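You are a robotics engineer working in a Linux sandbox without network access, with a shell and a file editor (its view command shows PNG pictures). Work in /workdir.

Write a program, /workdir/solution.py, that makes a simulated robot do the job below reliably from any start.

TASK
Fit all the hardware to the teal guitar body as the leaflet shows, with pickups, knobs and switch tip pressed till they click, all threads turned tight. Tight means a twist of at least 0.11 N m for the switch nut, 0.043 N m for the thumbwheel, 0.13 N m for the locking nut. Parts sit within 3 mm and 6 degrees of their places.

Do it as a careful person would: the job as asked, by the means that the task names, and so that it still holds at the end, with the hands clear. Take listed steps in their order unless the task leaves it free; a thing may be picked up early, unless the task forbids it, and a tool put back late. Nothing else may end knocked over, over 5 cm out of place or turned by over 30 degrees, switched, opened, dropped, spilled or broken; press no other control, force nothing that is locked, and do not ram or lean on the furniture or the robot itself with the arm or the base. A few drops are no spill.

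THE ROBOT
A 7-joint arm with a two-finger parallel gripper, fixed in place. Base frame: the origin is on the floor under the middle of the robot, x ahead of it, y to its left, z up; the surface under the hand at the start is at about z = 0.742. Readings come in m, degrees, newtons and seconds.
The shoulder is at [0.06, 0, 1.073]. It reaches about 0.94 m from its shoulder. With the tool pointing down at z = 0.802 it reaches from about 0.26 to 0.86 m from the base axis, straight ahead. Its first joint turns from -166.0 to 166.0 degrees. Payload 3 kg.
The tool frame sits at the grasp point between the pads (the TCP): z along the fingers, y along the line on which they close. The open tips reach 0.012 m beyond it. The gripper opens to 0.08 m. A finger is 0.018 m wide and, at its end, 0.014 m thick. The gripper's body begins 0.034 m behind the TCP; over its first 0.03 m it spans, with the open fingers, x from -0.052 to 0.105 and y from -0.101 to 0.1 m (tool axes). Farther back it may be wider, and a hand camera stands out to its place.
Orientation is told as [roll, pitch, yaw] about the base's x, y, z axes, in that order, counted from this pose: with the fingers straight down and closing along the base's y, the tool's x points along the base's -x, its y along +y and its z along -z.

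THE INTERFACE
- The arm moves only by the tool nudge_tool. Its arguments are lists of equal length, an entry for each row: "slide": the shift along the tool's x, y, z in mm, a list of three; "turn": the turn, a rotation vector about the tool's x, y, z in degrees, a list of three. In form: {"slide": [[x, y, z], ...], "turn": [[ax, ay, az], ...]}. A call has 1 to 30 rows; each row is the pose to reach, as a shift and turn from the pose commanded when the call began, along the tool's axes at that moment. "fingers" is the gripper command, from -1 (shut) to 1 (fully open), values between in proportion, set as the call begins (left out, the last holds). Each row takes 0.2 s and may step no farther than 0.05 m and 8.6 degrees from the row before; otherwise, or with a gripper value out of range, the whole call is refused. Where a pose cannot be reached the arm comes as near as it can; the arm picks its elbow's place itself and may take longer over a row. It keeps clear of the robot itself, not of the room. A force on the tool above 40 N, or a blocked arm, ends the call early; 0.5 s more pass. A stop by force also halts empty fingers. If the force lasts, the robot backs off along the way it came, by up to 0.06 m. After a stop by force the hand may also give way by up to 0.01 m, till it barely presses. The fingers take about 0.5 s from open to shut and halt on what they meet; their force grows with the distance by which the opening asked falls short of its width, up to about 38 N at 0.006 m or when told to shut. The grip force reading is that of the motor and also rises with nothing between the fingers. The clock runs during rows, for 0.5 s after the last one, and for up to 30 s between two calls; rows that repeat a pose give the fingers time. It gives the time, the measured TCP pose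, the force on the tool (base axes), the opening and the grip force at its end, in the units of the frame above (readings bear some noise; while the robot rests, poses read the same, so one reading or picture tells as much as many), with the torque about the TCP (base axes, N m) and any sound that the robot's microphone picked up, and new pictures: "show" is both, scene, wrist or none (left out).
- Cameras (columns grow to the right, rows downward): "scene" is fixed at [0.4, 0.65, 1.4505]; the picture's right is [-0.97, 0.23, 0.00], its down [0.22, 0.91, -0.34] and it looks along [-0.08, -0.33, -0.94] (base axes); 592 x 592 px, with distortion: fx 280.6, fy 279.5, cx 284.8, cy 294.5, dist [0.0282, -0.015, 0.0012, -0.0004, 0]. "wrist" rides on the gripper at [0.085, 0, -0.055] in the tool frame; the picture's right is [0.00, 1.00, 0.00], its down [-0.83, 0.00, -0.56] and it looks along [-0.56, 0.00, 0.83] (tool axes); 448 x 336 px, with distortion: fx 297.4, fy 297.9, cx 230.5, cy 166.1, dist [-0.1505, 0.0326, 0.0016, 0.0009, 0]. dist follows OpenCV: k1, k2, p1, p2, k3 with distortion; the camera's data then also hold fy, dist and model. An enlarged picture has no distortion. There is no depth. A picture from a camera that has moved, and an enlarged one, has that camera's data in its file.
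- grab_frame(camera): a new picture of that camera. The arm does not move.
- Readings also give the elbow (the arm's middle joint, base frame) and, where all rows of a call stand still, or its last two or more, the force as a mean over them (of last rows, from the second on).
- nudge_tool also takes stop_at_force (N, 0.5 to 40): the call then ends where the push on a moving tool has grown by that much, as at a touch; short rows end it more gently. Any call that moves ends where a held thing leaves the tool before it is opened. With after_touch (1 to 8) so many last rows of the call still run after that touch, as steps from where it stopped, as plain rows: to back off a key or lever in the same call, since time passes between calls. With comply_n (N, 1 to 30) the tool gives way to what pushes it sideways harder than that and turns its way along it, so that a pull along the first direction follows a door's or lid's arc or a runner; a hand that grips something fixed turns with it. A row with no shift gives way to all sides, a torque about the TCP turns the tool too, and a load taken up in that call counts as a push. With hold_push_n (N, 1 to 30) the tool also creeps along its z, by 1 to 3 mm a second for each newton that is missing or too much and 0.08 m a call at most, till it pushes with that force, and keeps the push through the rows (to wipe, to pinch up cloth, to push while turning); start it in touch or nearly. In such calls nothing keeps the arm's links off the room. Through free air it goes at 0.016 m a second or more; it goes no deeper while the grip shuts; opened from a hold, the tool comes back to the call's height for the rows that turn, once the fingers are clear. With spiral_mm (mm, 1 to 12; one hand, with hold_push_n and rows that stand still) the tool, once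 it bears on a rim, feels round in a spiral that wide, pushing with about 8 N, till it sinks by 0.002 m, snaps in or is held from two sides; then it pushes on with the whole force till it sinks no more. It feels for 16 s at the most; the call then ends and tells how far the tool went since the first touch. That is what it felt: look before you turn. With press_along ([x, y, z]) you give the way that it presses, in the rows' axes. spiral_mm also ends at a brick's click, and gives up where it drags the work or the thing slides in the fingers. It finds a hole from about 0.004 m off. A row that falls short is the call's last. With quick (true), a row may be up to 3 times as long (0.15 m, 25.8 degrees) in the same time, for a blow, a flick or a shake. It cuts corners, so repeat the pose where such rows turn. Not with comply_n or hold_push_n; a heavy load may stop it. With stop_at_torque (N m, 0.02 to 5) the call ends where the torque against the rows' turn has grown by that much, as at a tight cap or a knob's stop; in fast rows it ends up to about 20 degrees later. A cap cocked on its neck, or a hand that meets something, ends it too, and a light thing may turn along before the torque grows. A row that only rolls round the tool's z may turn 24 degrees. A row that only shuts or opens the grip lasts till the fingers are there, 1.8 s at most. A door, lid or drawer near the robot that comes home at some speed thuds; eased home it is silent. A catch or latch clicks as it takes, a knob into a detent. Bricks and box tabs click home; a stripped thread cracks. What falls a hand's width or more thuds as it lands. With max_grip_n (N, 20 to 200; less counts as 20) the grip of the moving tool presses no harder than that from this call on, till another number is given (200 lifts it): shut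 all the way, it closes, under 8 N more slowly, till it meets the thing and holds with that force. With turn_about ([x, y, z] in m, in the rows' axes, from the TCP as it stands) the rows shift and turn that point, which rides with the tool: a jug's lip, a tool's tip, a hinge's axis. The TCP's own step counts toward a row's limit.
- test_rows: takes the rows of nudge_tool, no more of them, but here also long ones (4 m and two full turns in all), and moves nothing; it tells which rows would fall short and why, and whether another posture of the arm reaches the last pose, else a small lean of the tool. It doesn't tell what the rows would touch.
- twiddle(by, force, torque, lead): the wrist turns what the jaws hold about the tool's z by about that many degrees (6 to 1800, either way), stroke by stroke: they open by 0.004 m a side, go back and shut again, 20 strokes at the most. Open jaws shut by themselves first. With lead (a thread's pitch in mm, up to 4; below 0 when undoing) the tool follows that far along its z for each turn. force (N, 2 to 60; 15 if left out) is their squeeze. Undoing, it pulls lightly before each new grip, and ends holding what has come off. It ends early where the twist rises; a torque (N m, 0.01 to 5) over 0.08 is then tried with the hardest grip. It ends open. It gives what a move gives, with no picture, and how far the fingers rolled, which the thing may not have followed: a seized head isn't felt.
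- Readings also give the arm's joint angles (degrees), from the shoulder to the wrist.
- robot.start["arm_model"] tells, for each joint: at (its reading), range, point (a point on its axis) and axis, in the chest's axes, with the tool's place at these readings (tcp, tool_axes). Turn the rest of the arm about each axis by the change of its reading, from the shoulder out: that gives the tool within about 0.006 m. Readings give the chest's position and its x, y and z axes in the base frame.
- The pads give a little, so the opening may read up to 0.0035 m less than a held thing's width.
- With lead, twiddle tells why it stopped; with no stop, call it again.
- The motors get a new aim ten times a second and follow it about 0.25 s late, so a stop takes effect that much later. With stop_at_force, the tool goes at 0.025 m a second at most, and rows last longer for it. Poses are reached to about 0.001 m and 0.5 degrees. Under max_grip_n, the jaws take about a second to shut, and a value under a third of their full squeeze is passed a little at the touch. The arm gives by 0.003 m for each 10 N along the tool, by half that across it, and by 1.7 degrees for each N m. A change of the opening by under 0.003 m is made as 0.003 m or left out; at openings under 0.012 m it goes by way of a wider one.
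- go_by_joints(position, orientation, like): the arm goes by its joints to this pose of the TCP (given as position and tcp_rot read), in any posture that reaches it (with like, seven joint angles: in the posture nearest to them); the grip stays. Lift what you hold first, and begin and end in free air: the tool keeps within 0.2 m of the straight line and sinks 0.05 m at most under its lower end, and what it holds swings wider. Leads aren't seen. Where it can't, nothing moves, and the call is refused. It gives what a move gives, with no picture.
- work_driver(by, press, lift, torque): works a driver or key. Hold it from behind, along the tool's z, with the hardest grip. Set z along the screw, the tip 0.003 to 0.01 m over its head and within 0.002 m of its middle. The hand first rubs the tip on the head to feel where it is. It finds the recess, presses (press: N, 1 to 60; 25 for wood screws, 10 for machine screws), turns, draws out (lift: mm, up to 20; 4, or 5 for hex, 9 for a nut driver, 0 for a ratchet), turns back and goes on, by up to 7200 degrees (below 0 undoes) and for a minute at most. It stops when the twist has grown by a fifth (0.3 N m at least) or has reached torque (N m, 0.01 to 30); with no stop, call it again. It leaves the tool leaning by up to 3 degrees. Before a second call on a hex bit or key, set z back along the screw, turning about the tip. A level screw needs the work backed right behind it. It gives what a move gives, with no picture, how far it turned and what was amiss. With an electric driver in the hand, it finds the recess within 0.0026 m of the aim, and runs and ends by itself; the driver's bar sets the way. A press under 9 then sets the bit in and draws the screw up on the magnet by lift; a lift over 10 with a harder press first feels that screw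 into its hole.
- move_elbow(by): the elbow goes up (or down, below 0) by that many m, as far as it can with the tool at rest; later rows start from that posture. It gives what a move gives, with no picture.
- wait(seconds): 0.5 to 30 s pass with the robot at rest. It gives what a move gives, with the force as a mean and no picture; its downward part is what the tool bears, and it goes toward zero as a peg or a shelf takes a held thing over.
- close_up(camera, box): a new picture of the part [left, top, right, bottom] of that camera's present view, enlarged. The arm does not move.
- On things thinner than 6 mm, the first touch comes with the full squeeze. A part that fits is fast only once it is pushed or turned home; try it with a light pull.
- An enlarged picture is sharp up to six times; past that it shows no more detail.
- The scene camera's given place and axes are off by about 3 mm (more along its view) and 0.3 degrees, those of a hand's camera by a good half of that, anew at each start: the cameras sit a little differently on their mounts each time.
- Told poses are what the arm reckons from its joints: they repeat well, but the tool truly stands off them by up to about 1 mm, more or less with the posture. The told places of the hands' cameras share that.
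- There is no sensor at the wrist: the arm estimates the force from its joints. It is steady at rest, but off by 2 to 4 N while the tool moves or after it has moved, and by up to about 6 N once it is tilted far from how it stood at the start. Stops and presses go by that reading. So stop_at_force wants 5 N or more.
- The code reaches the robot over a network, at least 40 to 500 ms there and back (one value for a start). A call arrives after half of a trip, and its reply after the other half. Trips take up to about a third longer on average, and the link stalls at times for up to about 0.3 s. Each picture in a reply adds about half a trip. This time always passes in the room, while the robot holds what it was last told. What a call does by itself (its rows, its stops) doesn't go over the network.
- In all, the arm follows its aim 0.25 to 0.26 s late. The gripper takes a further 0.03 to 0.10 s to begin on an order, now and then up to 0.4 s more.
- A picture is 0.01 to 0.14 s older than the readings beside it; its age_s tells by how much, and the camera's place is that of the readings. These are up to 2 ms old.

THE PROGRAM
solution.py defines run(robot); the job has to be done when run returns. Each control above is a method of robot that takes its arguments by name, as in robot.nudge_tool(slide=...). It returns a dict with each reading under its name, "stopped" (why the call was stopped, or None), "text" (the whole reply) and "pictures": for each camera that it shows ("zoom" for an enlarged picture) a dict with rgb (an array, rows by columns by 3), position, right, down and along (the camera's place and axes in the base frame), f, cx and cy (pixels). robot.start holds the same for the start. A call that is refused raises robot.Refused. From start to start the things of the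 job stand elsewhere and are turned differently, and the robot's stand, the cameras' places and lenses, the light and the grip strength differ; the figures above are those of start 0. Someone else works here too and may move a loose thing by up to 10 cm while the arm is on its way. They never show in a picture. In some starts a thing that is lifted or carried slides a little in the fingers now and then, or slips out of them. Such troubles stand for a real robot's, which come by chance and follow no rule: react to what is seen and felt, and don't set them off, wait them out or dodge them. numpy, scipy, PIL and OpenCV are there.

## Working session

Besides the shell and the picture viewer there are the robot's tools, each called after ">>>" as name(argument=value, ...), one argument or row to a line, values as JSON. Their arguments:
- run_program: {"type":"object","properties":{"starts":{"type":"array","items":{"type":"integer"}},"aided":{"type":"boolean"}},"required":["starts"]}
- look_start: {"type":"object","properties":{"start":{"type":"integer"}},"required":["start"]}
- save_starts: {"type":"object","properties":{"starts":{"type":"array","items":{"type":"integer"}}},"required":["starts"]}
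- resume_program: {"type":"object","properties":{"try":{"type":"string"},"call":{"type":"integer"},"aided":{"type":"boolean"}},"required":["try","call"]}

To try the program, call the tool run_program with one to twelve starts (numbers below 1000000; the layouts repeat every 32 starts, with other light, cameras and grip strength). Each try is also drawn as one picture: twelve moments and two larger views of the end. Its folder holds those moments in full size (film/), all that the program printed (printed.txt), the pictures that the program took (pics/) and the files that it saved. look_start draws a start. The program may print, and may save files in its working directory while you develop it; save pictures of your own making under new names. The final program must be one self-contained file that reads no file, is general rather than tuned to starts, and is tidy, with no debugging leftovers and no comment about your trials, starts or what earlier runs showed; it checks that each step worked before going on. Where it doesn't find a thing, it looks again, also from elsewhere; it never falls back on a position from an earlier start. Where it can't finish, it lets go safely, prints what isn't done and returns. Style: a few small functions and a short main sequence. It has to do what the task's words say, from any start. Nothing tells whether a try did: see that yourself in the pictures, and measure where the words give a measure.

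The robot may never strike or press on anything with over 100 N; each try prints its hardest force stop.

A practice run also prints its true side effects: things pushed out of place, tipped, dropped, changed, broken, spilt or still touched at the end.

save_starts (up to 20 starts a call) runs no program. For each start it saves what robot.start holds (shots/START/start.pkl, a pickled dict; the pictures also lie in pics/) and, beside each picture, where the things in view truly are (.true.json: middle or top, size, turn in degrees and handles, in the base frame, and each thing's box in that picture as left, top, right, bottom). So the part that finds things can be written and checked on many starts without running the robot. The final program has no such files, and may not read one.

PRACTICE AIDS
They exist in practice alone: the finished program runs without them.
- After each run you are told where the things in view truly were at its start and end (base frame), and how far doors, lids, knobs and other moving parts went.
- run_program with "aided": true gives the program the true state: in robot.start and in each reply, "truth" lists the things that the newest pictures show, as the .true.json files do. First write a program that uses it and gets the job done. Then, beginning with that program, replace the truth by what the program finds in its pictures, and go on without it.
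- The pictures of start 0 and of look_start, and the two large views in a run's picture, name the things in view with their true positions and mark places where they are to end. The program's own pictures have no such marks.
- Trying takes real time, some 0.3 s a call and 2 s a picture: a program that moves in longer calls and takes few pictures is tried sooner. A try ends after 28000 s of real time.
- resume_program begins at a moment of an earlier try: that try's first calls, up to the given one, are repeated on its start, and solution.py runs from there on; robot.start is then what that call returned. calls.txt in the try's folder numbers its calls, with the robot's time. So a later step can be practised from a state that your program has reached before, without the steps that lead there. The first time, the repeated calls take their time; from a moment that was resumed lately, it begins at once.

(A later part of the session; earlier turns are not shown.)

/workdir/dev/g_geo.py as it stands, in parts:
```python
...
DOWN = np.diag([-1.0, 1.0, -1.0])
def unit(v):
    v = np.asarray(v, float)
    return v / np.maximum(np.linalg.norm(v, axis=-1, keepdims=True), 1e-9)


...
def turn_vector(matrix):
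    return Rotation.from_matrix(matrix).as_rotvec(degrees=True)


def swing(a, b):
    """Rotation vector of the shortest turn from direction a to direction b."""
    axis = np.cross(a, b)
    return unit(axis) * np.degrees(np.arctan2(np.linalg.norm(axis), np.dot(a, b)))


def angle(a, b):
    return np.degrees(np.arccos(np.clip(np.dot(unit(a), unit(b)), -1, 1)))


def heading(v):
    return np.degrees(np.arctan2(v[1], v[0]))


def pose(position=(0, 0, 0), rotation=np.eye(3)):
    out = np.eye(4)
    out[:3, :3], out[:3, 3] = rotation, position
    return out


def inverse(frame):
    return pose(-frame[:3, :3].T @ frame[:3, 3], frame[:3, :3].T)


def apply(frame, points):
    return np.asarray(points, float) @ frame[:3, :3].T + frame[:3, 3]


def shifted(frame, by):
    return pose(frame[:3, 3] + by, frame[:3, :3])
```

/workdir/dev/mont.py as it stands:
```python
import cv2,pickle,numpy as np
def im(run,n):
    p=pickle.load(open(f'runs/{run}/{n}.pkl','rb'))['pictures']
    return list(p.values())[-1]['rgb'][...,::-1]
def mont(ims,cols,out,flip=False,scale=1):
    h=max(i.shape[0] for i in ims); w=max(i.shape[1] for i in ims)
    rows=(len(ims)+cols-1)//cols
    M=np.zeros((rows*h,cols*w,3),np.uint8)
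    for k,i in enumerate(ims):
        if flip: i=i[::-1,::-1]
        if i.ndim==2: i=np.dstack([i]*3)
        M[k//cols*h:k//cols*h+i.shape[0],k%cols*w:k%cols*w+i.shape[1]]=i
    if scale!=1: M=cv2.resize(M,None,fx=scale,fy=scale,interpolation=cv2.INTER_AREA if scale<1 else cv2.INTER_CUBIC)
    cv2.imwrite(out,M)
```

View /workdir/v/a.png

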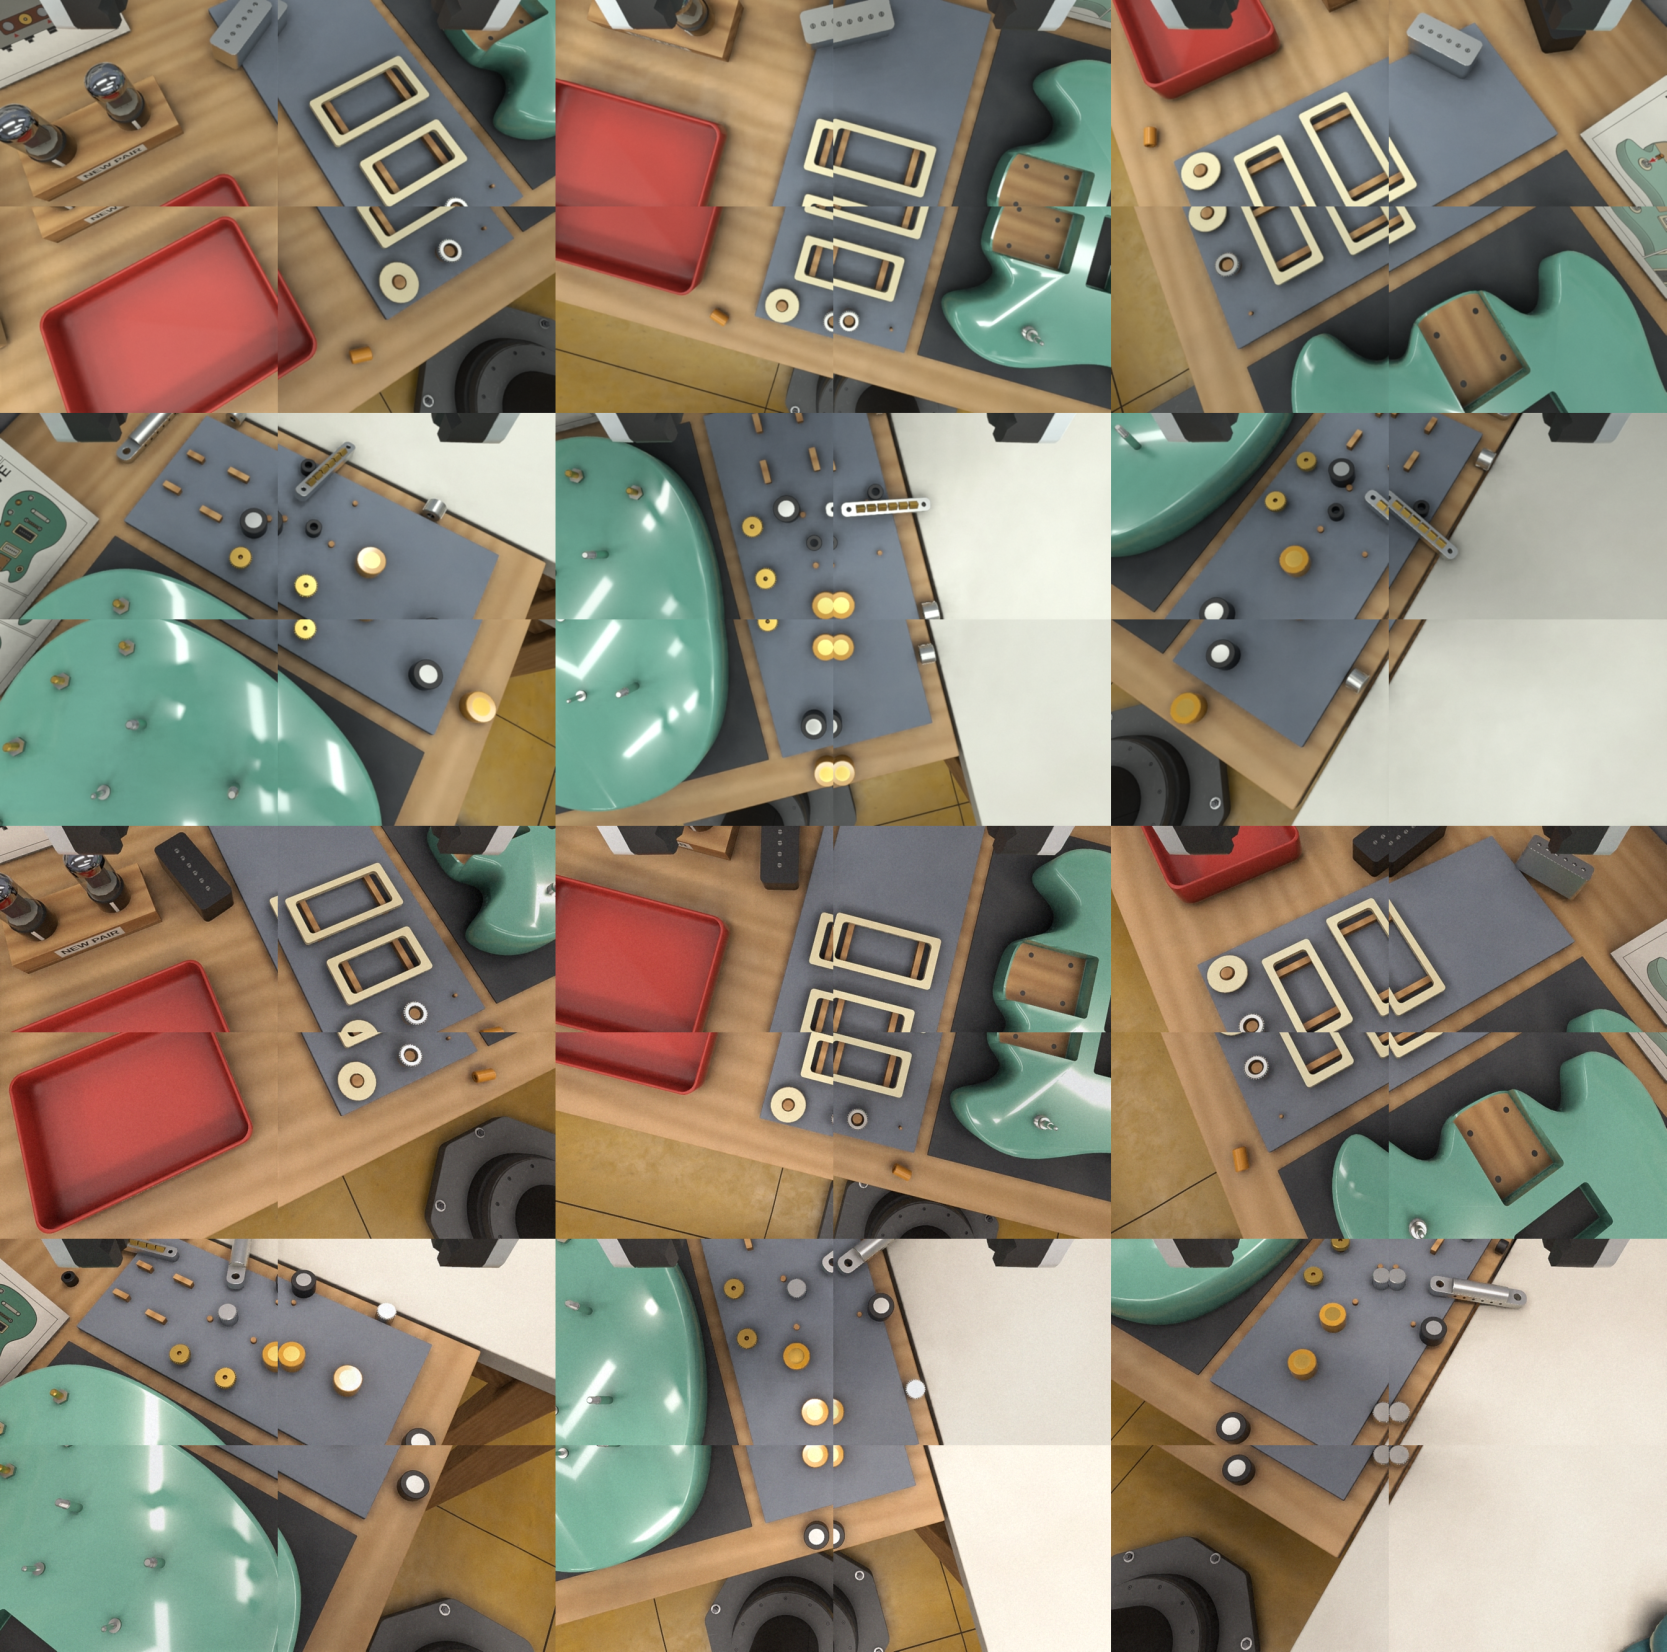

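```bash
cd /workdir
cat > dev/g_view.py <<'EOF'


class View:
    """An undistorted picture with the pose of its camera."""

    def __init__(self, picture, frame):
        self.rgb, self.frame = picture["rgb"], frame
        self.f, self.centre = picture["f"], np.array([picture["cx"], picture["cy"]])
        self.size = np.array(self.rgb.shape[1::-1])

    def project(self, points):
        local = (points - self.frame[:3, 3]) @ self.frame[:3, :3]
        depth = np.maximum(local[..., 2], 1.0)
        return self.centre + self.f * local[..., :2] / depth[..., None], depth

    def shows(self, pixels, border=2):
        return ((pixels >= border) & (pixels <= self.size - 1 - border)).all(-1)


def lookup(image, pixels):
    """Bilinear samples of an image at an array of pixel positions."""
    flat = pixels.reshape(-1, 2).astype(np.float32)
    padded = np.resize(flat, (len(flat) // 1024 + 1, 1024, 2))
    values = cv2.remap(image, padded, None, cv2.INTER_LINEAR, borderMode=cv2.BORDER_REPLICATE)
    return values.reshape((-1,) + image.shape[2:])[:len(flat)].reshape(pixels.shape[:-1] + image.shape[2:])
EOF
cat > dev/g_arm0.py <<'EOF'


SHOULDER = np.array([60.0, 0.0, 1073.0])
LENS = pose((85, 0, -55), np.array([[0, 1, 0], [-0.8273, 0, -0.5618], [-0.5618, 0, 0.8273]]).T)


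def upright(yaw):
    return turn(Z * yaw) @ DOWN


def posture(tool):
    """Position, lean and unwrapped yaw of a tool pose: paths are straight in these."""
    lean = swing(-Z, tool[:3, 2])
    yaw, azimuth = heading(-(turn(-lean) @ tool[:3, 0])), heading(tool[:3, 3] - SHOULDER)
    return np.r_[tool[:3, 3], lean, azimuth + (yaw - azimuth + 135) % 360 - 135]


class Arm:
    def __init__(self, robot):
        self.robot, self.mount = robot, LENS
        self.optics = robot.start["pictures"]["wrist"]
        self.note(robot.start)

    def note(self, reply):
        self.reply = reply
        rotation = Rotation.from_euler("xyz", reply["tcp_rot"], degrees=True).as_matrix() @ DOWN
        self.tool = pose(np.array(reply["position"]) * 1000, rotation)
        self.width = reply["grip_width"] * 1000
        self.force = np.array(reply.get("mean force", reply["ft_force"]))
        return reply

    def rows(self, path, **options):
        steps = [inverse(self.tool) @ p for p in path]
        return self.note(self.robot.nudge_tool(slide=[s[:3, 3].tolist() for s in steps],
                                               turn=[turn_vector(s[:3, :3]).tolist() for s in steps], **options))

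    def move(self, goal, pace=40.0, rest=2, **options):
        while True:
            start, end = posture(self.tool), posture(goal)
            span = end - start
            count = int(max(np.linalg.norm(span[:3]) / pace, (np.linalg.norm(span[3:6]) + abs(span[6])) / 8)) + 1
            path = [pose(q[:3], turn(q[3:6]) @ upright(q[6])) for q in np.linspace(start, end, count + 1)[1:]]
            reply = self.rows((path + path[-1:] * rest)[:30], **options)
            if reply["stopped"] or count <= 30:
                return reply

    def grip(self, width, **options):
        return self.rows([self.tool] * 3, fingers=float(np.clip(width / 40 - 1, -1, 1)), **options)

    def pixels(self, points):
        """Where points lie in the plain wrist picture."""
        local = apply(inverse(self.tool @ self.mount), points)
        ray = local[:, :2] / np.maximum(local[:, 2:], 1)
        r2 = np.minimum((ray ** 2).sum(1, keepdims=True), 1.5)
        lens = self.optics
        return (lens["cx"], lens["cy"]) + lens["f"] * ray * (1 + lens["dist"][0] * r2 + lens["dist"][1] * r2 ** 2)

    def zoom(self, box):
        picture = self.robot.close_up(camera="wrist", box=[float(b) for b in box])["pictures"]["zoom"]
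        view = View(picture, self.tool @ self.mount)
        view.tool, view.width, view.told = self.tool, self.width, np.c_[picture['right'],picture['down'],picture['along'],picture['position']*1000]
        return view

    def shoot(self, points):
        spots, size = self.pixels(points), np.array(self.optics["rgb"].shape[1::-1])
        low = np.clip(spots.min(0), 0, size - 40)
        return self.zoom(np.r_[low, np.clip(spots.max(0), low + 40, size)])


def aim(target, distance, yaw, slant, mount=LENS, drop=0.0):
    """Tool pose whose camera sees the target from a distance, looking slant degrees off the vertical."""
    ray = turn(Z * yaw) @ turn(-Y * slant) @ -Z
    rotation = turn(Z * yaw) @ turn(Y * (angle(mount[:3, 2], Z) + drop - slant)) @ DOWN
    return pose(target - ray * distance - rotation @ mount[:3, 3], rotation)


def ball(centre, radius):
    return centre + radius * np.r_[np.eye(3), -np.eye(3)]
EOF
cat > dev/gather2.py <<'EOF'
import pickle
def run(robot):
    a=Arm(robot); log=[]
    B=pose((360,444,740),turn(Z*-45))
    def keep(tag,v): log.append((tag,dict(v.__dict__)))
    a.move(pose(apply(B,(0,0,200)),upright(45)))
    for w in (80,50,24):
        a.grip(w); a.grip(w)
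        for s in (-1,1): keep(f'F{w}_{s}',a.shoot(apply(a.tool,ball(np.array([0,s*(w/2+8),-3]),17))))
    a.grip(80)
    feats={'post1':(69,36,55),'post2':(69,-38,55),'stud1':(120,41,60),'stud2':(120,-43,60),'pot1':(14,88,50),'pot2':(60,110,50),'pot3':(112,113,50),'pot4':(159,86,50),'switch':(-126,-90,58),'cav1':(-70,0,42),'cav2':(18,0,42)}
    def orbit(centre,height,yaws,items):
        for yaw in yaws:
            a.move(pose(centre+Z*height,upright(yaw)),rest=3)
            for n,p,r in items: keep(n,a.shoot(ball(p,r)))
    F=lambda *ns:[(n,apply(B,feats[n]),48 if n[0]=='c' else 19) for n in ns]
    orbit(apply(B,(95,0,60)),90,(45,-45,135,215),F('post1','post2','stud1','stud2'))
    orbit(apply(B,(85,85,60)),100,(100,45,-10),F('pot1','pot2','pot3','pot4'))
    orbit(apply(B,(-26,0,60)),90,(-35,45,135,215),F('cav1','cav2'))
    orbit(apply(B,(-126,-90,60)),45,(225,135,45,-30),F('switch'))
    P=lambda *l:[(n,np.array(p,float),r) for n,p,r in l]
    orbit(np.array([47,570,758.]),70,(0,90,180),P(('washer',(28,588,756),20),('snut',(65,552,758),14)))
    orbit(np.array([25,630,758.]),100,(150,90,30),P(('tip',(15,647,745),13)))
    orbit(np.array([120,616,758.]),110,(20,80,140),P(('sring',(97,592,757),50),('lring',(145,640,757),58)))
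    orbit(np.array([180,700,758.]),120,(140,90,30),P(('bpick',(194,689,761),50),('npick',(189,792,760),42)))
    a.move(shifted(a.tool,Z*60)); a.move(pose((550,260,930),upright(30)))
    orbit(np.array([555,250,758.]),80,(-50,30,110),P(('wheel',(554,297,758),14),('wheel2',(519,262,758),14),('nut',(578,223,755),15)))
    orbit(np.array([520,140,758.]),80,(100,20,-60),P(('vol',(512,150,755),19),('nut2',(554,131,755),15),('spacer2',(470,95,745),12)))
    orbit(np.array([690,300,758.]),80,(-50,20,100),P(('tail',(687,257,755),55),('bridge',(706,360,751),48),('spacer',(711,288,753),12)))
    a.move(pose((450,300,900),upright(30)))
    T=a.tool
    for d in (0.2,0.2,0.2,0.5,0.5,-0.2,-0.2,-0.2,-0.5,-0.5,1,-1):
        t0=a.tool; a.rows([shifted(a.tool,(d,0,0))]*2); print(d,np.round(a.tool[:3,3]-t0[:3,3],2),np.round(turn_vector(a.tool[:3,:3]@T[:3,:3].T),2),a.force)
    for k in range(3):
        G=pose(np.array((450,300,860))+k*np.array([20,-30,10]),upright(30+40*k))
        for i in range(5):
            a.move(G,rest=1); print(k,np.round(a.tool[:3,3]-G[:3,3],2),np.round(turn_vector(a.tool[:3,:3]@G[:3,:3].T),2),a.force)
    pickle.dump(log,open('data.pkl','wb'))
EOF
cat dev/g_geo.py dev/g_view.py dev/g_arm0.py dev/gather2.py > solution.py
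```

```text
(no output)
```

>>> run_program(
  starts=[0,32],
  aided=true,
)

```text
start 0: the program ran to its end; ended at 193 s after 168 calls; force stops 0; side effects: none; picture: runs/009_start0/film.png
truly, at the start (base frame, m): small pickup ring middle [0.097, 0.592, 0.757], turned 45.0 degrees; large pickup ring middle [0.145, 0.64, 0.757], turned 45.0 degrees; switch washer middle [0.028, 0.588, 0.756], turned -45.0 degrees; bridge middle [0.706, 0.36, 0.751], turned -19.0 degrees; tailpiece middle [0.687, 0.257, 0.755], turned -135.0 degrees; spacer middle [0.47, 0.095, 0.745], turned 143.0 degrees; spacer middle [0.711, 0.288, 0.753], turned 55.0 degrees; neck pickup middle [0.189, 0.792, 0.76], turned 95.0 degrees; bridge pickup middle [0.194, 0.689, 0.761], turned 45.0 degrees; switch nut middle [0.065, 0.552, 0.758], turned -45.0 degrees; switch tip middle [0.015, 0.647, 0.745], turned 134.0 degrees; thumbwheel middle [0.554, 0.297, 0.758], turned -45.0 degrees; locking nut middle [0.578, 0.223, 0.755], turned -2.0 degrees; thumbwheel middle [0.519, 0.262, 0.758], turned -45.0 degrees; locking nut middle [0.554, 0.131, 0.755], turned 61.0 degrees; volume knob middle [0.512, 0.15, 0.755], turned 38.0 degrees
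truly, at the end (base frame, m): small pickup ring middle [0.097, 0.592, 0.757], turned 45.0 degrees; large pickup ring middle [0.145, 0.64, 0.757], turned 45.0 degrees; switch washer middle [0.028, 0.588, 0.756], turned -45.0 degrees; bridge middle [0.706, 0.36, 0.751], turned -19.0 degrees; tailpiece middle [0.687, 0.257, 0.755], turned -135.0 degrees; spacer middle [0.711, 0.288, 0.753], turned 55.0 degrees; neck pickup middle [0.189, 0.792, 0.76], turned 95.0 degrees; bridge pickup middle [0.194, 0.689, 0.761], turned 45.0 degrees; switch nut middle [0.065, 0.552, 0.758], turned -45.0 degrees; switch tip middle [0.015, 0.647, 0.745], turned 134.0 degrees; thumbwheel middle [0.554, 0.297, 0.758], turned -45.0 degrees; locking nut middle [0.578, 0.223, 0.755], turned -2.0 degrees; thumbwheel middle [0.519, 0.262, 0.758], turned -45.0 degrees; volume knob middle [0.512, 0.15, 0.755], turned 38.0 degrees; tone knob middle [0.455, 0.172, 0.755], turned -45.0 degrees; volume knob middle [0.435, 0.115, 0.747], turned 21.0 degrees
0.2 [0.2 0.  0. ] [0. 0. 0.] [1.3 0.1 0.9]
0.2 [0.  0.  0.1] [0. 0. 0.] [1.1 0.1 0.8]
0.2 [ 0.9 -0.4 -0.3] [0. 0. 0.] [1.  0.  0.3]
0.5 [0.  0.1 0. ] [0. 0. 0.] [ 1.1 -0.1  0.4]
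0.5 [0. 0. 0.] [0. 0. 0.] [1.1 0.1 0.4]
-0.2 [0.1 0.  0. ] [0. 0. 0.] [ 1.3 -0.2  0.6]
-0.2 [-0.1  0.   0. ] [0. 0. 0.] [1.  0.  0.5]
-0.2 [0. 0. 0.] [0. 0. 0.] [ 1.1 -0.1  0.3]
-0.5 [0. 0. 0.] [0. 0. 0.] [ 1.3 -0.1  0.4]
-0.5 [-0.9  0.2  0.3] [0. 0. 0.] [1.3 0.  0.7]
1 [ 1.1 -0.2 -0.3] [0. 0. 0.] [ 1.2 -0.1  0.8]
-1 [-1.   0.3  0. ] [0. 0. 0.] [ 1.3 -0.3  0.8]
0 [-0.1 -0.3  1. ] [ 0.27 -0.07 -0.1 ] [-0.1 -0.9  0.7]
0 [-0.2 -0.2 -0.2] [-0.27  0.07 -0.1 ] [-0.1  0.   0.5]
0 [ 0.1  0.5 -0.3] [ 0.27 -0.07 -0.1 ] [ 0.  -0.5  0.5]
0 [-0.1  0.  -0.2] [-0.05  0.09  0.2 ] [ 0.7 -0.3  1.1]
0 [-0.1  0.  -0.2] [-0.05  0.09  0.2 ] [ 0.6 -0.3  1.3]
1 [ 0.5 -0.3  0.4] [0. 0. 0.] [-0.6  0.1 -0.2]
1 [ 0.5 -0.2  0.3] [-0.09  0.03 -0.1 ] [-0.6  0.3 -0.5]
1 [-0.6 -0.3 -0.5] [-0.09  0.03 -0.1 ] [-0.6  0.2 -0.8]
1 [-0.3  0.9  0.4] [-0.09  0.03 -0.1 ] [-0.6  0.1  0.1]
1 [ 0.3 -0.6  0.4] [ 0.41 -0.04  0.4 ] [-0.3 -0.1  0. ]
2 [-0.2  0.7 -0.2] [-0.15 -0.16 -0.1 ] [0. 0. 0.]
2 [ 0.3 -0.3 -0.4] [-0.15 -0.16 -0.2 ] [-0.1  0.   0.4]
2 [-0.4 -0.1  0.5] [ 0.28  0.1  -0.1 ] [-0.4  0.   0.2]
2 [-0.5 -0.2 -0.4] [ 0.28  0.1  -0.1 ] [-0.5  0.   0. ]
2 [ 0.7 -0.3 -0.3] [-0.29  0.21  0.4 ] [-0.7 -0.4 -0.4]

start 32: the program ran to its end; ended at 178 s after 168 calls; force stops 0; side effects: none; picture: runs/009_start32/film.png
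truly, at the start (base frame, m): small pickup ring middle [0.097, 0.592, 0.757], turned 45.0 degrees; large pickup ring middle [0.145, 0.64, 0.757], turned 45.0 degrees; switch washer middle [0.028, 0.588, 0.756], turned -45.0 degrees; bridge middle [0.706, 0.36, 0.751], turned -19.0 degrees; tailpiece middle [0.687, 0.257, 0.755], turned -135.0 degrees; spacer middle [0.47, 0.095, 0.745], turned 143.0 degrees; spacer middle [0.711, 0.288, 0.753], turned 55.0 degrees; neck pickup middle [0.189, 0.792, 0.76], turned 95.0 degrees; bridge pickup middle [0.194, 0.689, 0.761], turned 45.0 degrees; switch nut middle [0.065, 0.552, 0.758], turned -45.0 degrees; switch tip middle [0.015, 0.647, 0.745], turned 134.0 degrees; thumbwheel middle [0.554, 0.297, 0.758], turned -45.0 degrees; locking nut middle [0.578, 0.223, 0.755], turned -2.0 degrees; thumbwheel middle [0.519, 0.262, 0.758], turned -45.0 degrees; locking nut middle [0.554, 0.131, 0.755], turned 61.0 degrees; volume knob middle [0.512, 0.15, 0.755], turned 38.0 degrees
truly, at the end (base frame, m): small pickup ring middle [0.097, 0.592, 0.757], turned 45.0 degrees; large pickup ring middle [0.145, 0.64, 0.757], turned 45.0 degrees; switch washer middle [0.028, 0.588, 0.756], turned -45.0 degrees; bridge middle [0.706, 0.36, 0.751], turned -19.0 degrees; tailpiece middle [0.687, 0.257, 0.755], turned -135.0 degrees; spacer middle [0.711, 0.288, 0.753], turned 55.0 degrees; neck pickup middle [0.189, 0.792, 0.76], turned 95.0 degrees; bridge pickup middle [0.194, 0.689, 0.761], turned 45.0 degrees; switch nut middle [0.065, 0.552, 0.758], turned -45.0 degrees; switch tip middle [0.015, 0.647, 0.745], turned 134.0 degrees; thumbwheel middle [0.554, 0.297, 0.758], turned -45.0 degrees; locking nut middle [0.578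, 0.223, 0.755], turned -2.0 degrees; thumbwheel middle [0.519, 0.262, 0.758], turned -45.0 degrees; volume knob middle [0.512, 0.15, 0.755], turned 38.0 degrees; tone knob middle [0.455, 0.172, 0.755], turned -45.0 degrees; volume knob middle [0.435, 0.115, 0.747], turned 21.0 degrees
0.2 [ 0.2 -0.1  0. ] [0. 0. 0.] [-0.2  0.9 -1.1]
0.2 [0.5 0.4 0. ] [-0.05  0.09  0.  ] [ 1.  1. -1.]
0.2 [0.  0.  0.1] [0. 0. 0.] [ 1.1  0.9 -1. ]
0.5 [0. 0. 0.] [0. 0. 0.] [ 1.   0.9 -1. ]
0.5 [ 1.1  0.3 -0.2] [-0.05  0.09  0.  ] [-0.3  0.  -1.8]
-0.2 [0.  0.  0.1] [0. 0. 0.] [-0.2  0.  -1.9]
-0.2 [0. 0. 0.] [0. 0. 0.] [-0.3  0.1 -1.8]
-0.2 [-1.1  0.   0. ] [0. 0. 0.] [ 1.   1.3 -0.7]
-0.5 [ 0.  -0.1 -0.1] [0. 0. 0.] [ 1.   1.2 -0.8]
-0.5 [-0.6 -0.3  0.3] [0. 0. 0.] [ 0.7  0.8 -0.4]
1 [ 1.1  0.  -0.4] [-0.05  0.09  0.  ] [ 0.5  1.  -0.3]
-1 [-0.8  0.1  0.2] [0. 0. 0.] [0.  1.  0.2]
0 [-0.4  0.2 -0.1] [ 0.04  0.14 -0.1 ] [-0.2  0.4 -0.1]
0 [ 0.  -0.8  0. ] [ 0.09  0.05 -0.1 ] [ 0.5 -0.1 -0.5]
0 [0.5 0.7 0. ] [ 0.04  0.14 -0.1 ] [ 0.3  1.  -0.8]
0 [-0.3 -1.   0.2] [ 0.2  -0.35  0.4 ] [ 0.   0.9 -1.5]
0 [0.5 0.5 0. ] [-0.45 -0.03 -0.1 ] [-0.2 -2.2 -0.7]
1 [-0.4  0.5 -0.3] [0.13 0.06 0.  ] [2.2 1.3 0.2]
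1 [-0.2 -0.6 -0.4] [ 0.13  0.06 -0.1 ] [1.1 1.6 0.5]
1 [-0.1 -0.5  0.7] [ 0.13  0.06 -0.1 ] [1.4 1.  1.7]
1 [ 0.7  0.9 -0.4] [-0.35 -0.09 -0.1 ] [-0.4  0.1 -0.5]
1 [-0.1 -0.4 -0.1] [0.13 0.06 0.4 ] [ 0.5 -1.3 -1.4]
2 [-0.5  0.4  0. ] [-0.09 -0.03 -0.3 ] [ 1.3  1.2 -0.7]
2 [-0.1 -0.3  0.2] [-0.09 -0.03  0.3 ] [ 1.9  1.9 -1.5]
2 [-0.1 -0.3  0.3] [-0.09 -0.03 -0.2 ] [ 0.6  0.3 -2.2]
2 [ 0.8  0.5 -0.7] [ 0.38  0.14 -0.1 ] [ 0.6 -0.8 -1.6]
2 [-0.1 -0.1  0.8] [-0.09 -0.03  0.4 ] [ 1.  -0.5 -0.4]
```

```bash
cd /workdir; python3 - <<'EOF'
import sys; sys.path.insert(0,'dev')
from mont import *
L=pickle.load(open('runs/009_start0/data.pkl','rb'))
def g(n,k=0): return [v for t,v in L if t==n][k]['rgb'][::-1,::-1,::-1]
mont([g('post1',0),g('post1',2),g('stud1',0),g('stud1',3),g('pot1'),g('pot3',1),g('switch',0),g('switch',2),g('cav1',1),g('cav2',0),g('F80_-1'),g('F24_1'),g('tail',1),g('bridge',0),g('bridge',2),g('vol',0)],4,'v/a.png')
EOF
```

```text
(no output)
```

View /workdir/v/a.png

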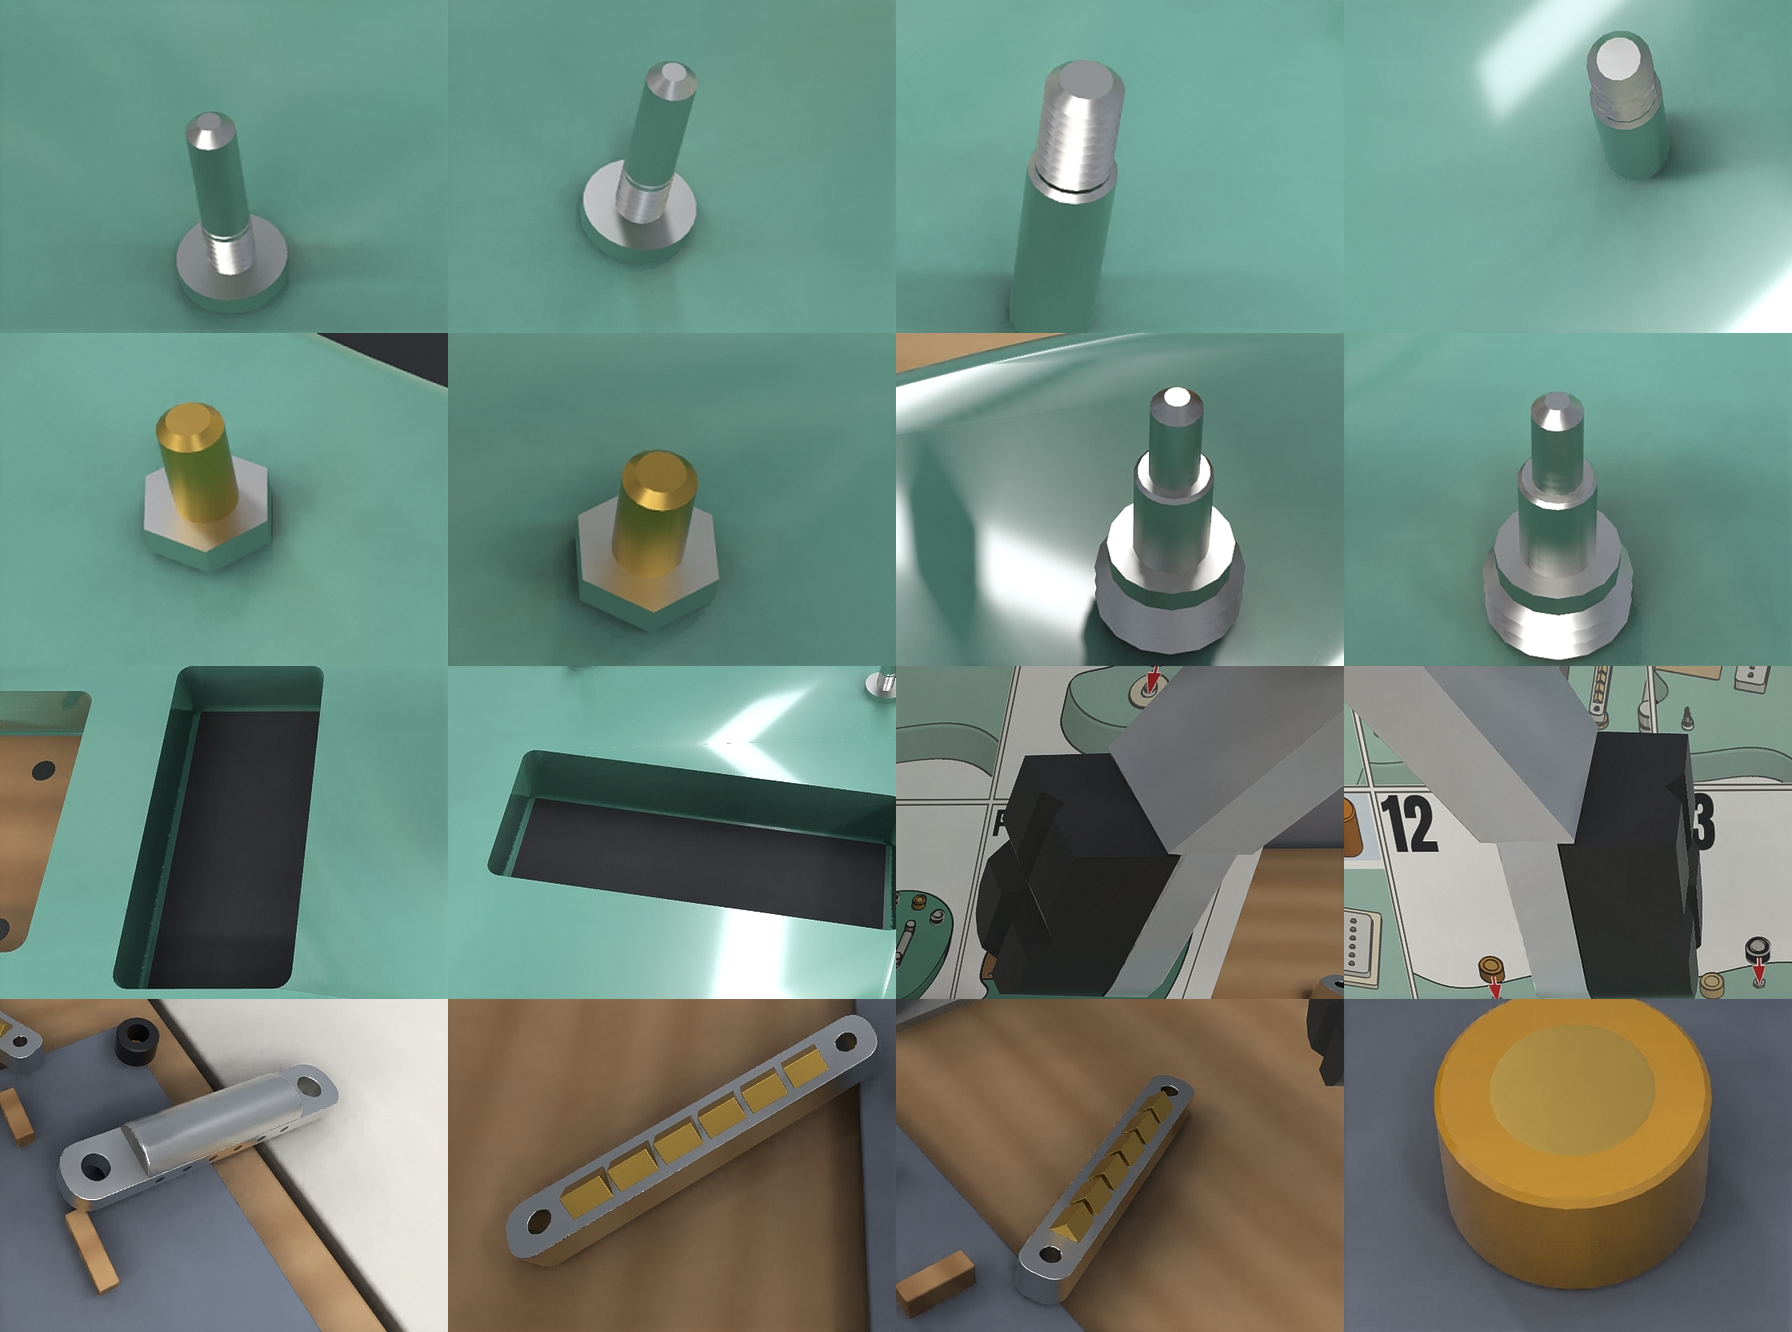

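```bash
cd /workdir; cat > dev/g_shape.py <<'EOF'


def contour(core, radius, step):
    """Points and outward normals round a rectangle (half sizes: core) whose corners are rounded."""
    arcs = max(2, int(np.ceil(radius * np.pi / 2 / step)))
    spots, normals = [], []
    for quarter, corner in enumerate(np.array([(1, 1), (-1, 1), (-1, -1), (1, -1)]) * core):
        for a in (quarter + (np.arange(arcs) + 0.5) / arcs) * np.pi / 2:
            spots.append(corner)
            normals.append((np.cos(a), np.sin(a)))
        normal = np.round([np.cos((quarter + 1) * np.pi / 2), np.sin((quarter + 1) * np.pi / 2)])
        side = np.array([-normal[1], normal[0]]) * 2 * core
        count = int(np.ceil(np.abs(side).sum() / step))
        for share in (np.arange(count) + 0.5) / max(count, 1):
            spots.append(corner + side * share)
            normals.append(normal)
    return np.pad(spots, ((0, 0), (0, 1))), np.pad(normals, ((0, 0), (0, 1)))


class Shape:
    """Convex blocks with marks on them. An edge point has a place, a direction and two face normals."""

    def __init__(self, step):
        self.step, self.blocks = step, []
        self.edges, self.smooth = np.zeros((0, 4, 3)), np.zeros(0, bool)

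    def add(self, frame, places, along, first, second, smooth=False):
        rows = np.stack(np.broadcast_arrays(places, along, first, second), 1) @ frame[:3, :3].T
        rows[:, 0] += frame[:3, 3]
        self.edges = np.r_[self.edges, rows]
        self.smooth = np.r_[self.smooth, np.full(len(rows), smooth)]
        return self

    def block(self, profile, core=(0, 0), frame=np.eye(4)):
        """A body whose section is a rounded rectangle; profile lists (corner radius, height) upwards."""
        profile, core = np.array(profile, float), np.array(core, float)
        faces = np.r_[[(0, -1)], unit(np.diff(profile, axis=0)[:, ::-1] * (1, -1)), [(0, 1)]]
        for (radius, height), below, above in zip(profile, faces, faces[1:]):
            spots, out = contour(core, radius, self.step)
            self.add(frame, spots + out * radius + Z * height, np.cross(Z, out),
                     out * below[0] + Z * below[1], out * above[0] + Z * above[1])
        widest = profile[:, 0].max()
        low, high = profile[profile[:, 0] == widest, 1][[0, -1]]
        for a in (np.arange(48) + 0.5) * 7.5:
            count = int((high - low) / self.step + 0.5)
            out, before, after = (turn(Z * (a + d)) @ X for d in (0, -3.75, 3.75))
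            heights = low + (high - low) * (np.arange(count) + 0.5) / max(count, 1)
            self.add(frame, np.sign(out) * np.r_[core, 0] + out * widest + heights[:, None] * Z, Z, before, after, True)
        self.blocks.append((inverse(frame), core, widest, profile[0, 1], profile[-1, 1]))
        return self

    def mark(self, radius, at, facing=Z, core=(0, 0)):
        """An outline on a flat face: a hole's rim, a cap, a screw."""
        spots, out = contour(np.array(core, float), radius, self.step)
        lean = turn(swing(Z, facing)) if facing[2] > -1 else DOWN
        return self.add(pose(at, lean), spots + out * radius, np.cross(Z, out), Z, Z)

    def line(self, start, end, first, second):
        start, end = np.array(start, float), np.array(end, float)
        count = int(np.ceil(np.linalg.norm(end - start) / self.step))
        places = start + (end - start) * (np.arange(count)[:, None] + 0.5) / count
        return self.add(np.eye(4), places, unit(end - start), first, second)

    def distance(self, points):
        """Signed distance of points from the blocks."""
        nearest = np.full(points.shape[:-1], np.inf)
        for back, core, radius, low, high in self.blocks:
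            local = apply(back, points)
            beyond = np.abs(local[..., :2]) - core
            side = np.linalg.norm(np.maximum(beyond, 0), axis=-1) + np.minimum(beyond.max(-1), 0) - radius
            end = np.abs(local[..., 2] - (low + high) / 2) - (high - low) / 2
            gap = np.hypot(np.maximum(side, 0), np.maximum(end, 0)) + np.minimum(np.maximum(side, end), 0)
            nearest = np.minimum(nearest, gap)
        return nearest

    def facing(self, eyes):
        """Which edge points show from each of these eyes, if nothing is in the way."""
        first, second = (eyes @ self.edges[:, k].T > (self.edges[:, k] * self.edges[:, 0]).sum(1) for k in (2, 3))
        return np.where(self.smooth, first ^ second, first | second)


def rod(diameter, low, high, top=0.0, bottom=0.0):
    """Profile of a cylinder with chamfers."""
    radius = diameter / 2
    return ([(radius - bottom, low)] * (bottom > 0) + [(radius, low + bottom), (radius, high - top)]
            + [(radius - top, high)] * (top > 0))
EOF
cat > dev/model_tool.py <<'EOF'
import sys,pickle; sys.path.insert(0,'/workdir/dev')
for m in ('g_geo','g_view','g_shape','g_arm0'): exec(open(f'/workdir/dev/{m}.py').read())
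from mont import mont
from scipy.optimize import least_squares
np.set_printoptions(precision=2,suppress=True,linewidth=200)
def load(run):
    out={}
    for t,d in pickle.load(open(f'/workdir/runs/{run}/data.pkl','rb')):
        v=View.__new__(View); v.__dict__.update(d); out.setdefault(t,[]).append(v)
    return out
def grads(v,s):
    c=v.__dict__.setdefault('_g',{})
    if s not in c:
        L=cv2.GaussianBlur(np.log(v.rgb.astype('f4')+25),(0,0),s)
        c[s]=(cv2.Sobel(L,-1,1,0)/8*s*2.5,cv2.Sobel(L,-1,0,1)/8*s*2.5)
    return c[s]
def visible(sh,T,v):
    eye=apply(inverse(T),v.frame[:3,3]); i=np.nonzero(sh.facing(eye[None])[0])[0]
    P=sh.edges[i,0]
    if sh.blocks:
        d=sh.distance(P[:,None]+unit(eye-P)[:,None]*np.array([1,2,3.5,5,8,12,17,24])[:,None]); i=i[d.min(1)>-0.35]
    return i[v.shows(v.project(apply(T,sh.edges[i,0]))[0],4)]
def match(sh,T,v,tol):
    i=visible(sh,T,v)
    if len(i)==0: return i,np.zeros((0,2)),np.zeros((0,2)),np.zeros(0)
    P=apply(T,sh.edges[i,0]); uv,z=v.project(P); t=unit(v.project(P+sh.edges[i,1]@T[:3,:3].T*.1)[0]-uv); n=t[:,::-1]*(1,-1)
    px=tol*v.f/z.mean(); s=1.0 if px<6 else 2.0
    gx,gy=grads(v,s); off=np.arange(-int(2.5*px)-2,int(2.5*px)+3)
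    q=uv[:,None]+n[:,None]*off[:,None]; a,b=lookup(gx,q),lookup(gy,q)
    g=np.linalg.norm(a*n[:,None,:1]+b*n[:,None,1:],axis=-1); h=np.linalg.norm(a*t[:,None,:1]+b*t[:,None,1:],axis=-1)
    l,c,r=g[:,:-2],g[:,1:-1],g[:,2:]; pk=(c>l)&(c>=r); d=off[1:-1]+0.5*(l-r)/np.minimum(l-2*c+r,-1e-9)*pk
    st=np.maximum(c-1.5*h[:,1:-1]-0.03,0); w=pk*st/(st+0.1)*np.exp(-d**2/2/px**2)
    k=w.argmax(1); ar=np.arange(len(i))
    return i,uv+n*d[ar,k][:,None],n,w[ar,k]
def draw(sh,T,v,img=None,col=(0,0,255)):
    I=v.rgb[...,::-1].copy() if img is None else img
    for p in v.project(apply(T,sh.edges[visible(sh,T,v),0]))[0]: cv2.circle(I,(int(p[0]*8+.5),int(p[1]*8+.5)),7,col,-1,cv2.LINE_AA,3)
    return I
def dpose(x): return pose(x[:3],turn(x[3:6]))
def fine_tool(v):
    R=Rotation.from_matrix(v.told[:,:3]@LENS[:3,:3].T).as_matrix(); return pose(v.tool[:3,3],R)
def solve(build,dims,T,views,tols,free=(),dof=(0,1,2),viewshift=0.0):
    """fit pose (dof of part frame), chosen dims and small per-view shifts"""
    dims=dict(dims); sv=np.zeros((len(views),3))
    for tol in tols:
        sh=build(**dims); M=[match(sh,shifted(T,s),v,tol) for v,s in zip(views,sv)]
        D=[]
        for k in free:
            s2=build(**{**dims,k:dims[k]+1e-4}); D.append((s2.edges[:,0]-sh.edges[:,0])/1e-4 if len(s2.edges)==len(sh.edges) else (sh.edges[:,0]-build(**{**dims,k:dims[k]-1e-4}).edges[:,0])/1e-4)
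        nd,nf=len(dof),len(free)
        def res(x):
            d=np.zeros(6); d[list(dof)]=x[:nd]; E=sh.edges[:,0]+sum(a*b for a,b in zip(x[nd:nd+nf],D)); out=[x[nd:nd+nf]*tol*0.3]
            s=x[nd+nf:].reshape(-1,3) if viewshift else np.zeros_like(sv)
            if viewshift: out.append((s+sv).ravel()/viewshift*0.3)
            for v,(i,q,n,w),a,b in zip(views,M,sv,s):
                uv,z=v.project(apply(T@dpose(d),E[i])+a+b); out.append(((uv-q)*n).sum(1)*z/v.f*np.sqrt(w))
            return np.concatenate(out)
        r=least_squares(res,np.zeros(nd+nf+(sv.size if viewshift else 0)),method='lm'); x=r.x
        d=np.zeros(6); d[list(dof)]=x[:nd]; T=T@dpose(d)
        for k,a in zip(free,x[nd:nd+nf]): dims[k]+=a
        if viewshift: sv+=x[nd+nf:].reshape(-1,3)
    return T,dims,sv,np.mean(np.concatenate([m[3] for m in M]))
def triangulate(views,pts):
    A=np.zeros((3,3)); b=np.zeros(3)
    for v,p in zip(views,pts):
        d=unit(v.frame[:3,:3]@np.r_[(np.array(p)-v.centre)/v.f,1]); M=np.eye(3)-np.outer(d,d); A+=M; b+=M@v.frame[:3,3]
    return np.linalg.solve(A,b)
def onplane(v,p,z):
    d=v.frame[:3,:3]@np.r_[(np.array(p)-v.centre)/v.f,1]; return v.frame[:3,3]+d*(z-v.frame[2,3])/d[2]
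EOF
cat > dev/m1.py <<'EOF'
exec(open('/workdir/dev/model_tool.py').read())
L=load('009_start0')
for vs in L.values():
    for v in vs: v.frame=fine_tool(v)@LENS
d=np.array([turn_vector(fine_tool(v)[:3,:3]@v.tool[:3,:3].T) for vs in L.values() for v in vs]); print('told axes vs tcp_rot',d.mean(0),d.std(0))
f=lambda x,y,c,r:(447-(x-448*c),332-(y-333*r))
B=pose((360,444,740),turn(Z*-45))
def tri(n,ks,pts): 
    vs=[L[n][k] for k in ks]; P=triangulate(vs,pts); print(n,apply(inverse(B),P),[np.round(v.project(P)[0]-p,1) for v,p in zip(vs,pts)],[round(float(v.project(P)[1]/v.f),3) for v in vs])
tri('post1',(0,2),[f(209,123,0,0),f(674,73,1,0)]); tri('post1',(0,2),[f(232,255,0,0),f(639,205,1,0)])
tri('stud1',(0,3),[f(1085,78,2,0),f(1618,58,3,0)])
tri('switch',(0,2),[f(1177,397,2,1),f(1557,401,3,1)])
EOF
python3 dev/m1.py
```

```text
told axes vs tcp_rot [-0.05  0.    0.05] [0.04 0.03 0.03]
post1 [68.2  34.5  65.99] [array([6.7, 9.9]), array([ 7.4, -9.8])] [0.074, 0.072]
post1 [68.24 34.42 49.86] [array([6. , 8.4]), array([ 6.6, -8.4])] [0.08, 0.078]
stud1 [114.68  37.61  75.59] [array([19.9,  0.8]), array([16.2, -0.7])] [0.072, 0.088]
switch [-128.31  -90.18   70.73] [array([24.1,  0.1]), array([24. ,  0.8])] [0.069, 0.069]
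```

```bash
cd /workdir; cat > dev/m2.py <<'EOF'
exec(open('/workdir/dev/model_tool.py').read())
B=pose((360,444,740),turn(Z*-45))
S=0.5
def post(H=21,r=4.2,c=1.1,hc=3,D=10): return Shape(S).block(rod(r,hc,H,c)).block(rod(D,0,hc))
def stud(H=29,r=6,c=1,hs=20,D=7): return Shape(S).block(rod(r,hs,H,c)).block(rod(D,0,hs))
def pot(H=13,r=6,c=1,hn=2): 
    s=Shape(S).block(rod(r,hn,H,c)); return s
def switch(H=25,r=4,c=1,h1=16,d1=6,h2=8,d2=10.5,h3=5.5,d3=12.5): return Shape(S).block(rod(r,h1,H,c)).block(rod(d1,h2,h1)).block(rod(d2,h3,h2)).block(rod(d3,0,h3))
import inspect
defs=lambda f:{k:float(p.default) for k,p in inspect.signature(f).parameters.items()}
F={'post1':(post,(68,35)),'post2':(post,(68,-39)),'stud1':(stud,(115,39)),'stud2':(stud,(115,-43)),'switch':(switch,(-128,-90)),
   'pot1':(pot,(14,87)),'pot2':(pot,(60,109)),'pot3':(pot,(112,112)),'pot4':(pot,(158,86))}
def blob(v,P,r):
    # top of a peg: strongest small round edge near the guess
    return None
def coarse(sh,T,views,R=6,st=0.5):
    g=np.arange(-R,R+.1,st); G=np.stack(np.meshgrid(g,g,np.arange(-3,3.1,1.)),-1).reshape(-1,3); sc=0
    for v in views:
        i=visible(sh,T,v)[::3]; P=apply(T,sh.edges[i,0]); uv,z=v.project(P); t=unit(v.project(P+sh.edges[i,1]@T[:3,:3].T*.1)[0]-uv); n=t[:,::-1]*(1,-1)
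        gx,gy=grads(v,4.0); q=v.project(P[None]+G[:,None])[0]
        a=np.linalg.norm(lookup(gx,q)*n[:,:1]+lookup(gy,q)*n[:,1:],axis=-1); sc=sc+(a/(a+.15)).mean(1)
    return shifted(T,G[sc.argmax()])
if __name__=='__main__':
    L=load('009_start0')
    f=lambda x,y,c,r:(447-(x-448*c),332-(y-333*r))
    obs=[('post1',(0,2),[f(209,123,0,0),f(674,73,1,0)]),('post1',(0,2),[f(232,255,0,0),f(639,205,1,0)]),('stud1',(0,3),[f(1085,78,2,0),f(1618,58,3,0)]),('switch',(0,2),[f(1177,397,2,1),f(1557,401,3,1)])]
    def setm(x):
        for vs in L.values():
            for v in vs: v.frame=v.tool@LENS@dpose(x)
    def res(x):
        setm(np.r_[x,0,0,0]); o=[x*0.3]
        for n,ks,pts in obs:
            vs=[L[n][k] for k in ks]; P=triangulate(vs,pts); o+=[v.project(P)[0]-p for v,p in zip(vs,pts)]
        return np.concatenate(o)
    r=least_squares(res,np.zeros(3)); print(r.x,LENS[:3,:3]@r.x,r.fun); setm(np.r_[r.x,0,0,0])
    ims=[]
    for n,(b,xy) in F.items():
        T=coarse(b(),B@pose((*xy,45)),L[n])
        T,d,sv,s=solve(b,defs(b),T,L[n],[.6,.5,.4,.3,.3,.2,.15,.1,.1],free=[k for k in defs(b) if k not in('hn',) and not(b is pot and k=='H')],viewshift=0.3)
        print(n,apply(inverse(B),T[:3,3]),{k:round(float(v),2) for k,v in d.items()},round(s,2),sv.round(2).tolist())
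        ims.append(draw(b(**d),shifted(T,sv[0]),L[n][0])[::-1,::-1])
    mont(ims[::2]+ims[1:2],3,'v/a.png')
EOF
python3 dev/m2.py
```

```text
[ 1.59 -0.99 -0.79] [ 1.26  1.59 -0.1 ] [ 0.48 -0.3  -0.24  0.3   0.47  0.37 -0.46 -0.29 -0.38 -0.28  0.38 -1.44 -0.06 -1.18  0.05  1.09  0.    1.08  0.03]Traceback (most recent call last):
  File "/workdir/dev/m2.py", line 39, in <module>
    T,d,sv,s=solve(b,defs(b),T,L[n],[.6,.5,.4,.3,.3,.2,.15,.1,.1],free=[k for k in defs(b) if k not in('hn',) and not(b is pot and k=='H')],viewshift=0.3)
             ~~~~~^^^^^^^^^^^^^^^^^^^^^^^^^^^^^^^^^^^^^^^^^^^^^^^^^^^^^^^^^^^^^^^^^^^^^^^^^^^^^^^^^^^^^^^^^^^^^^^^^^^^^^^^^^^^^^^^^^^^^^^^^^^^^^^^^^^^^^^^
  File "<string>", line 46, in solve
  File "/workdir/dev/m2.py", line 4, in post
    def post(H=21,r=4.2,c=1.1,hc=3,D=10): return Shape(S).block(rod(r,hc,H,c)).block(rod(D,0,hc))
                                                                ~~~^^^^^^^^^^
  File "<string>", line 86, in rod
TypeError: can't multiply sequence by non-int of type 'numpy.bool'
```

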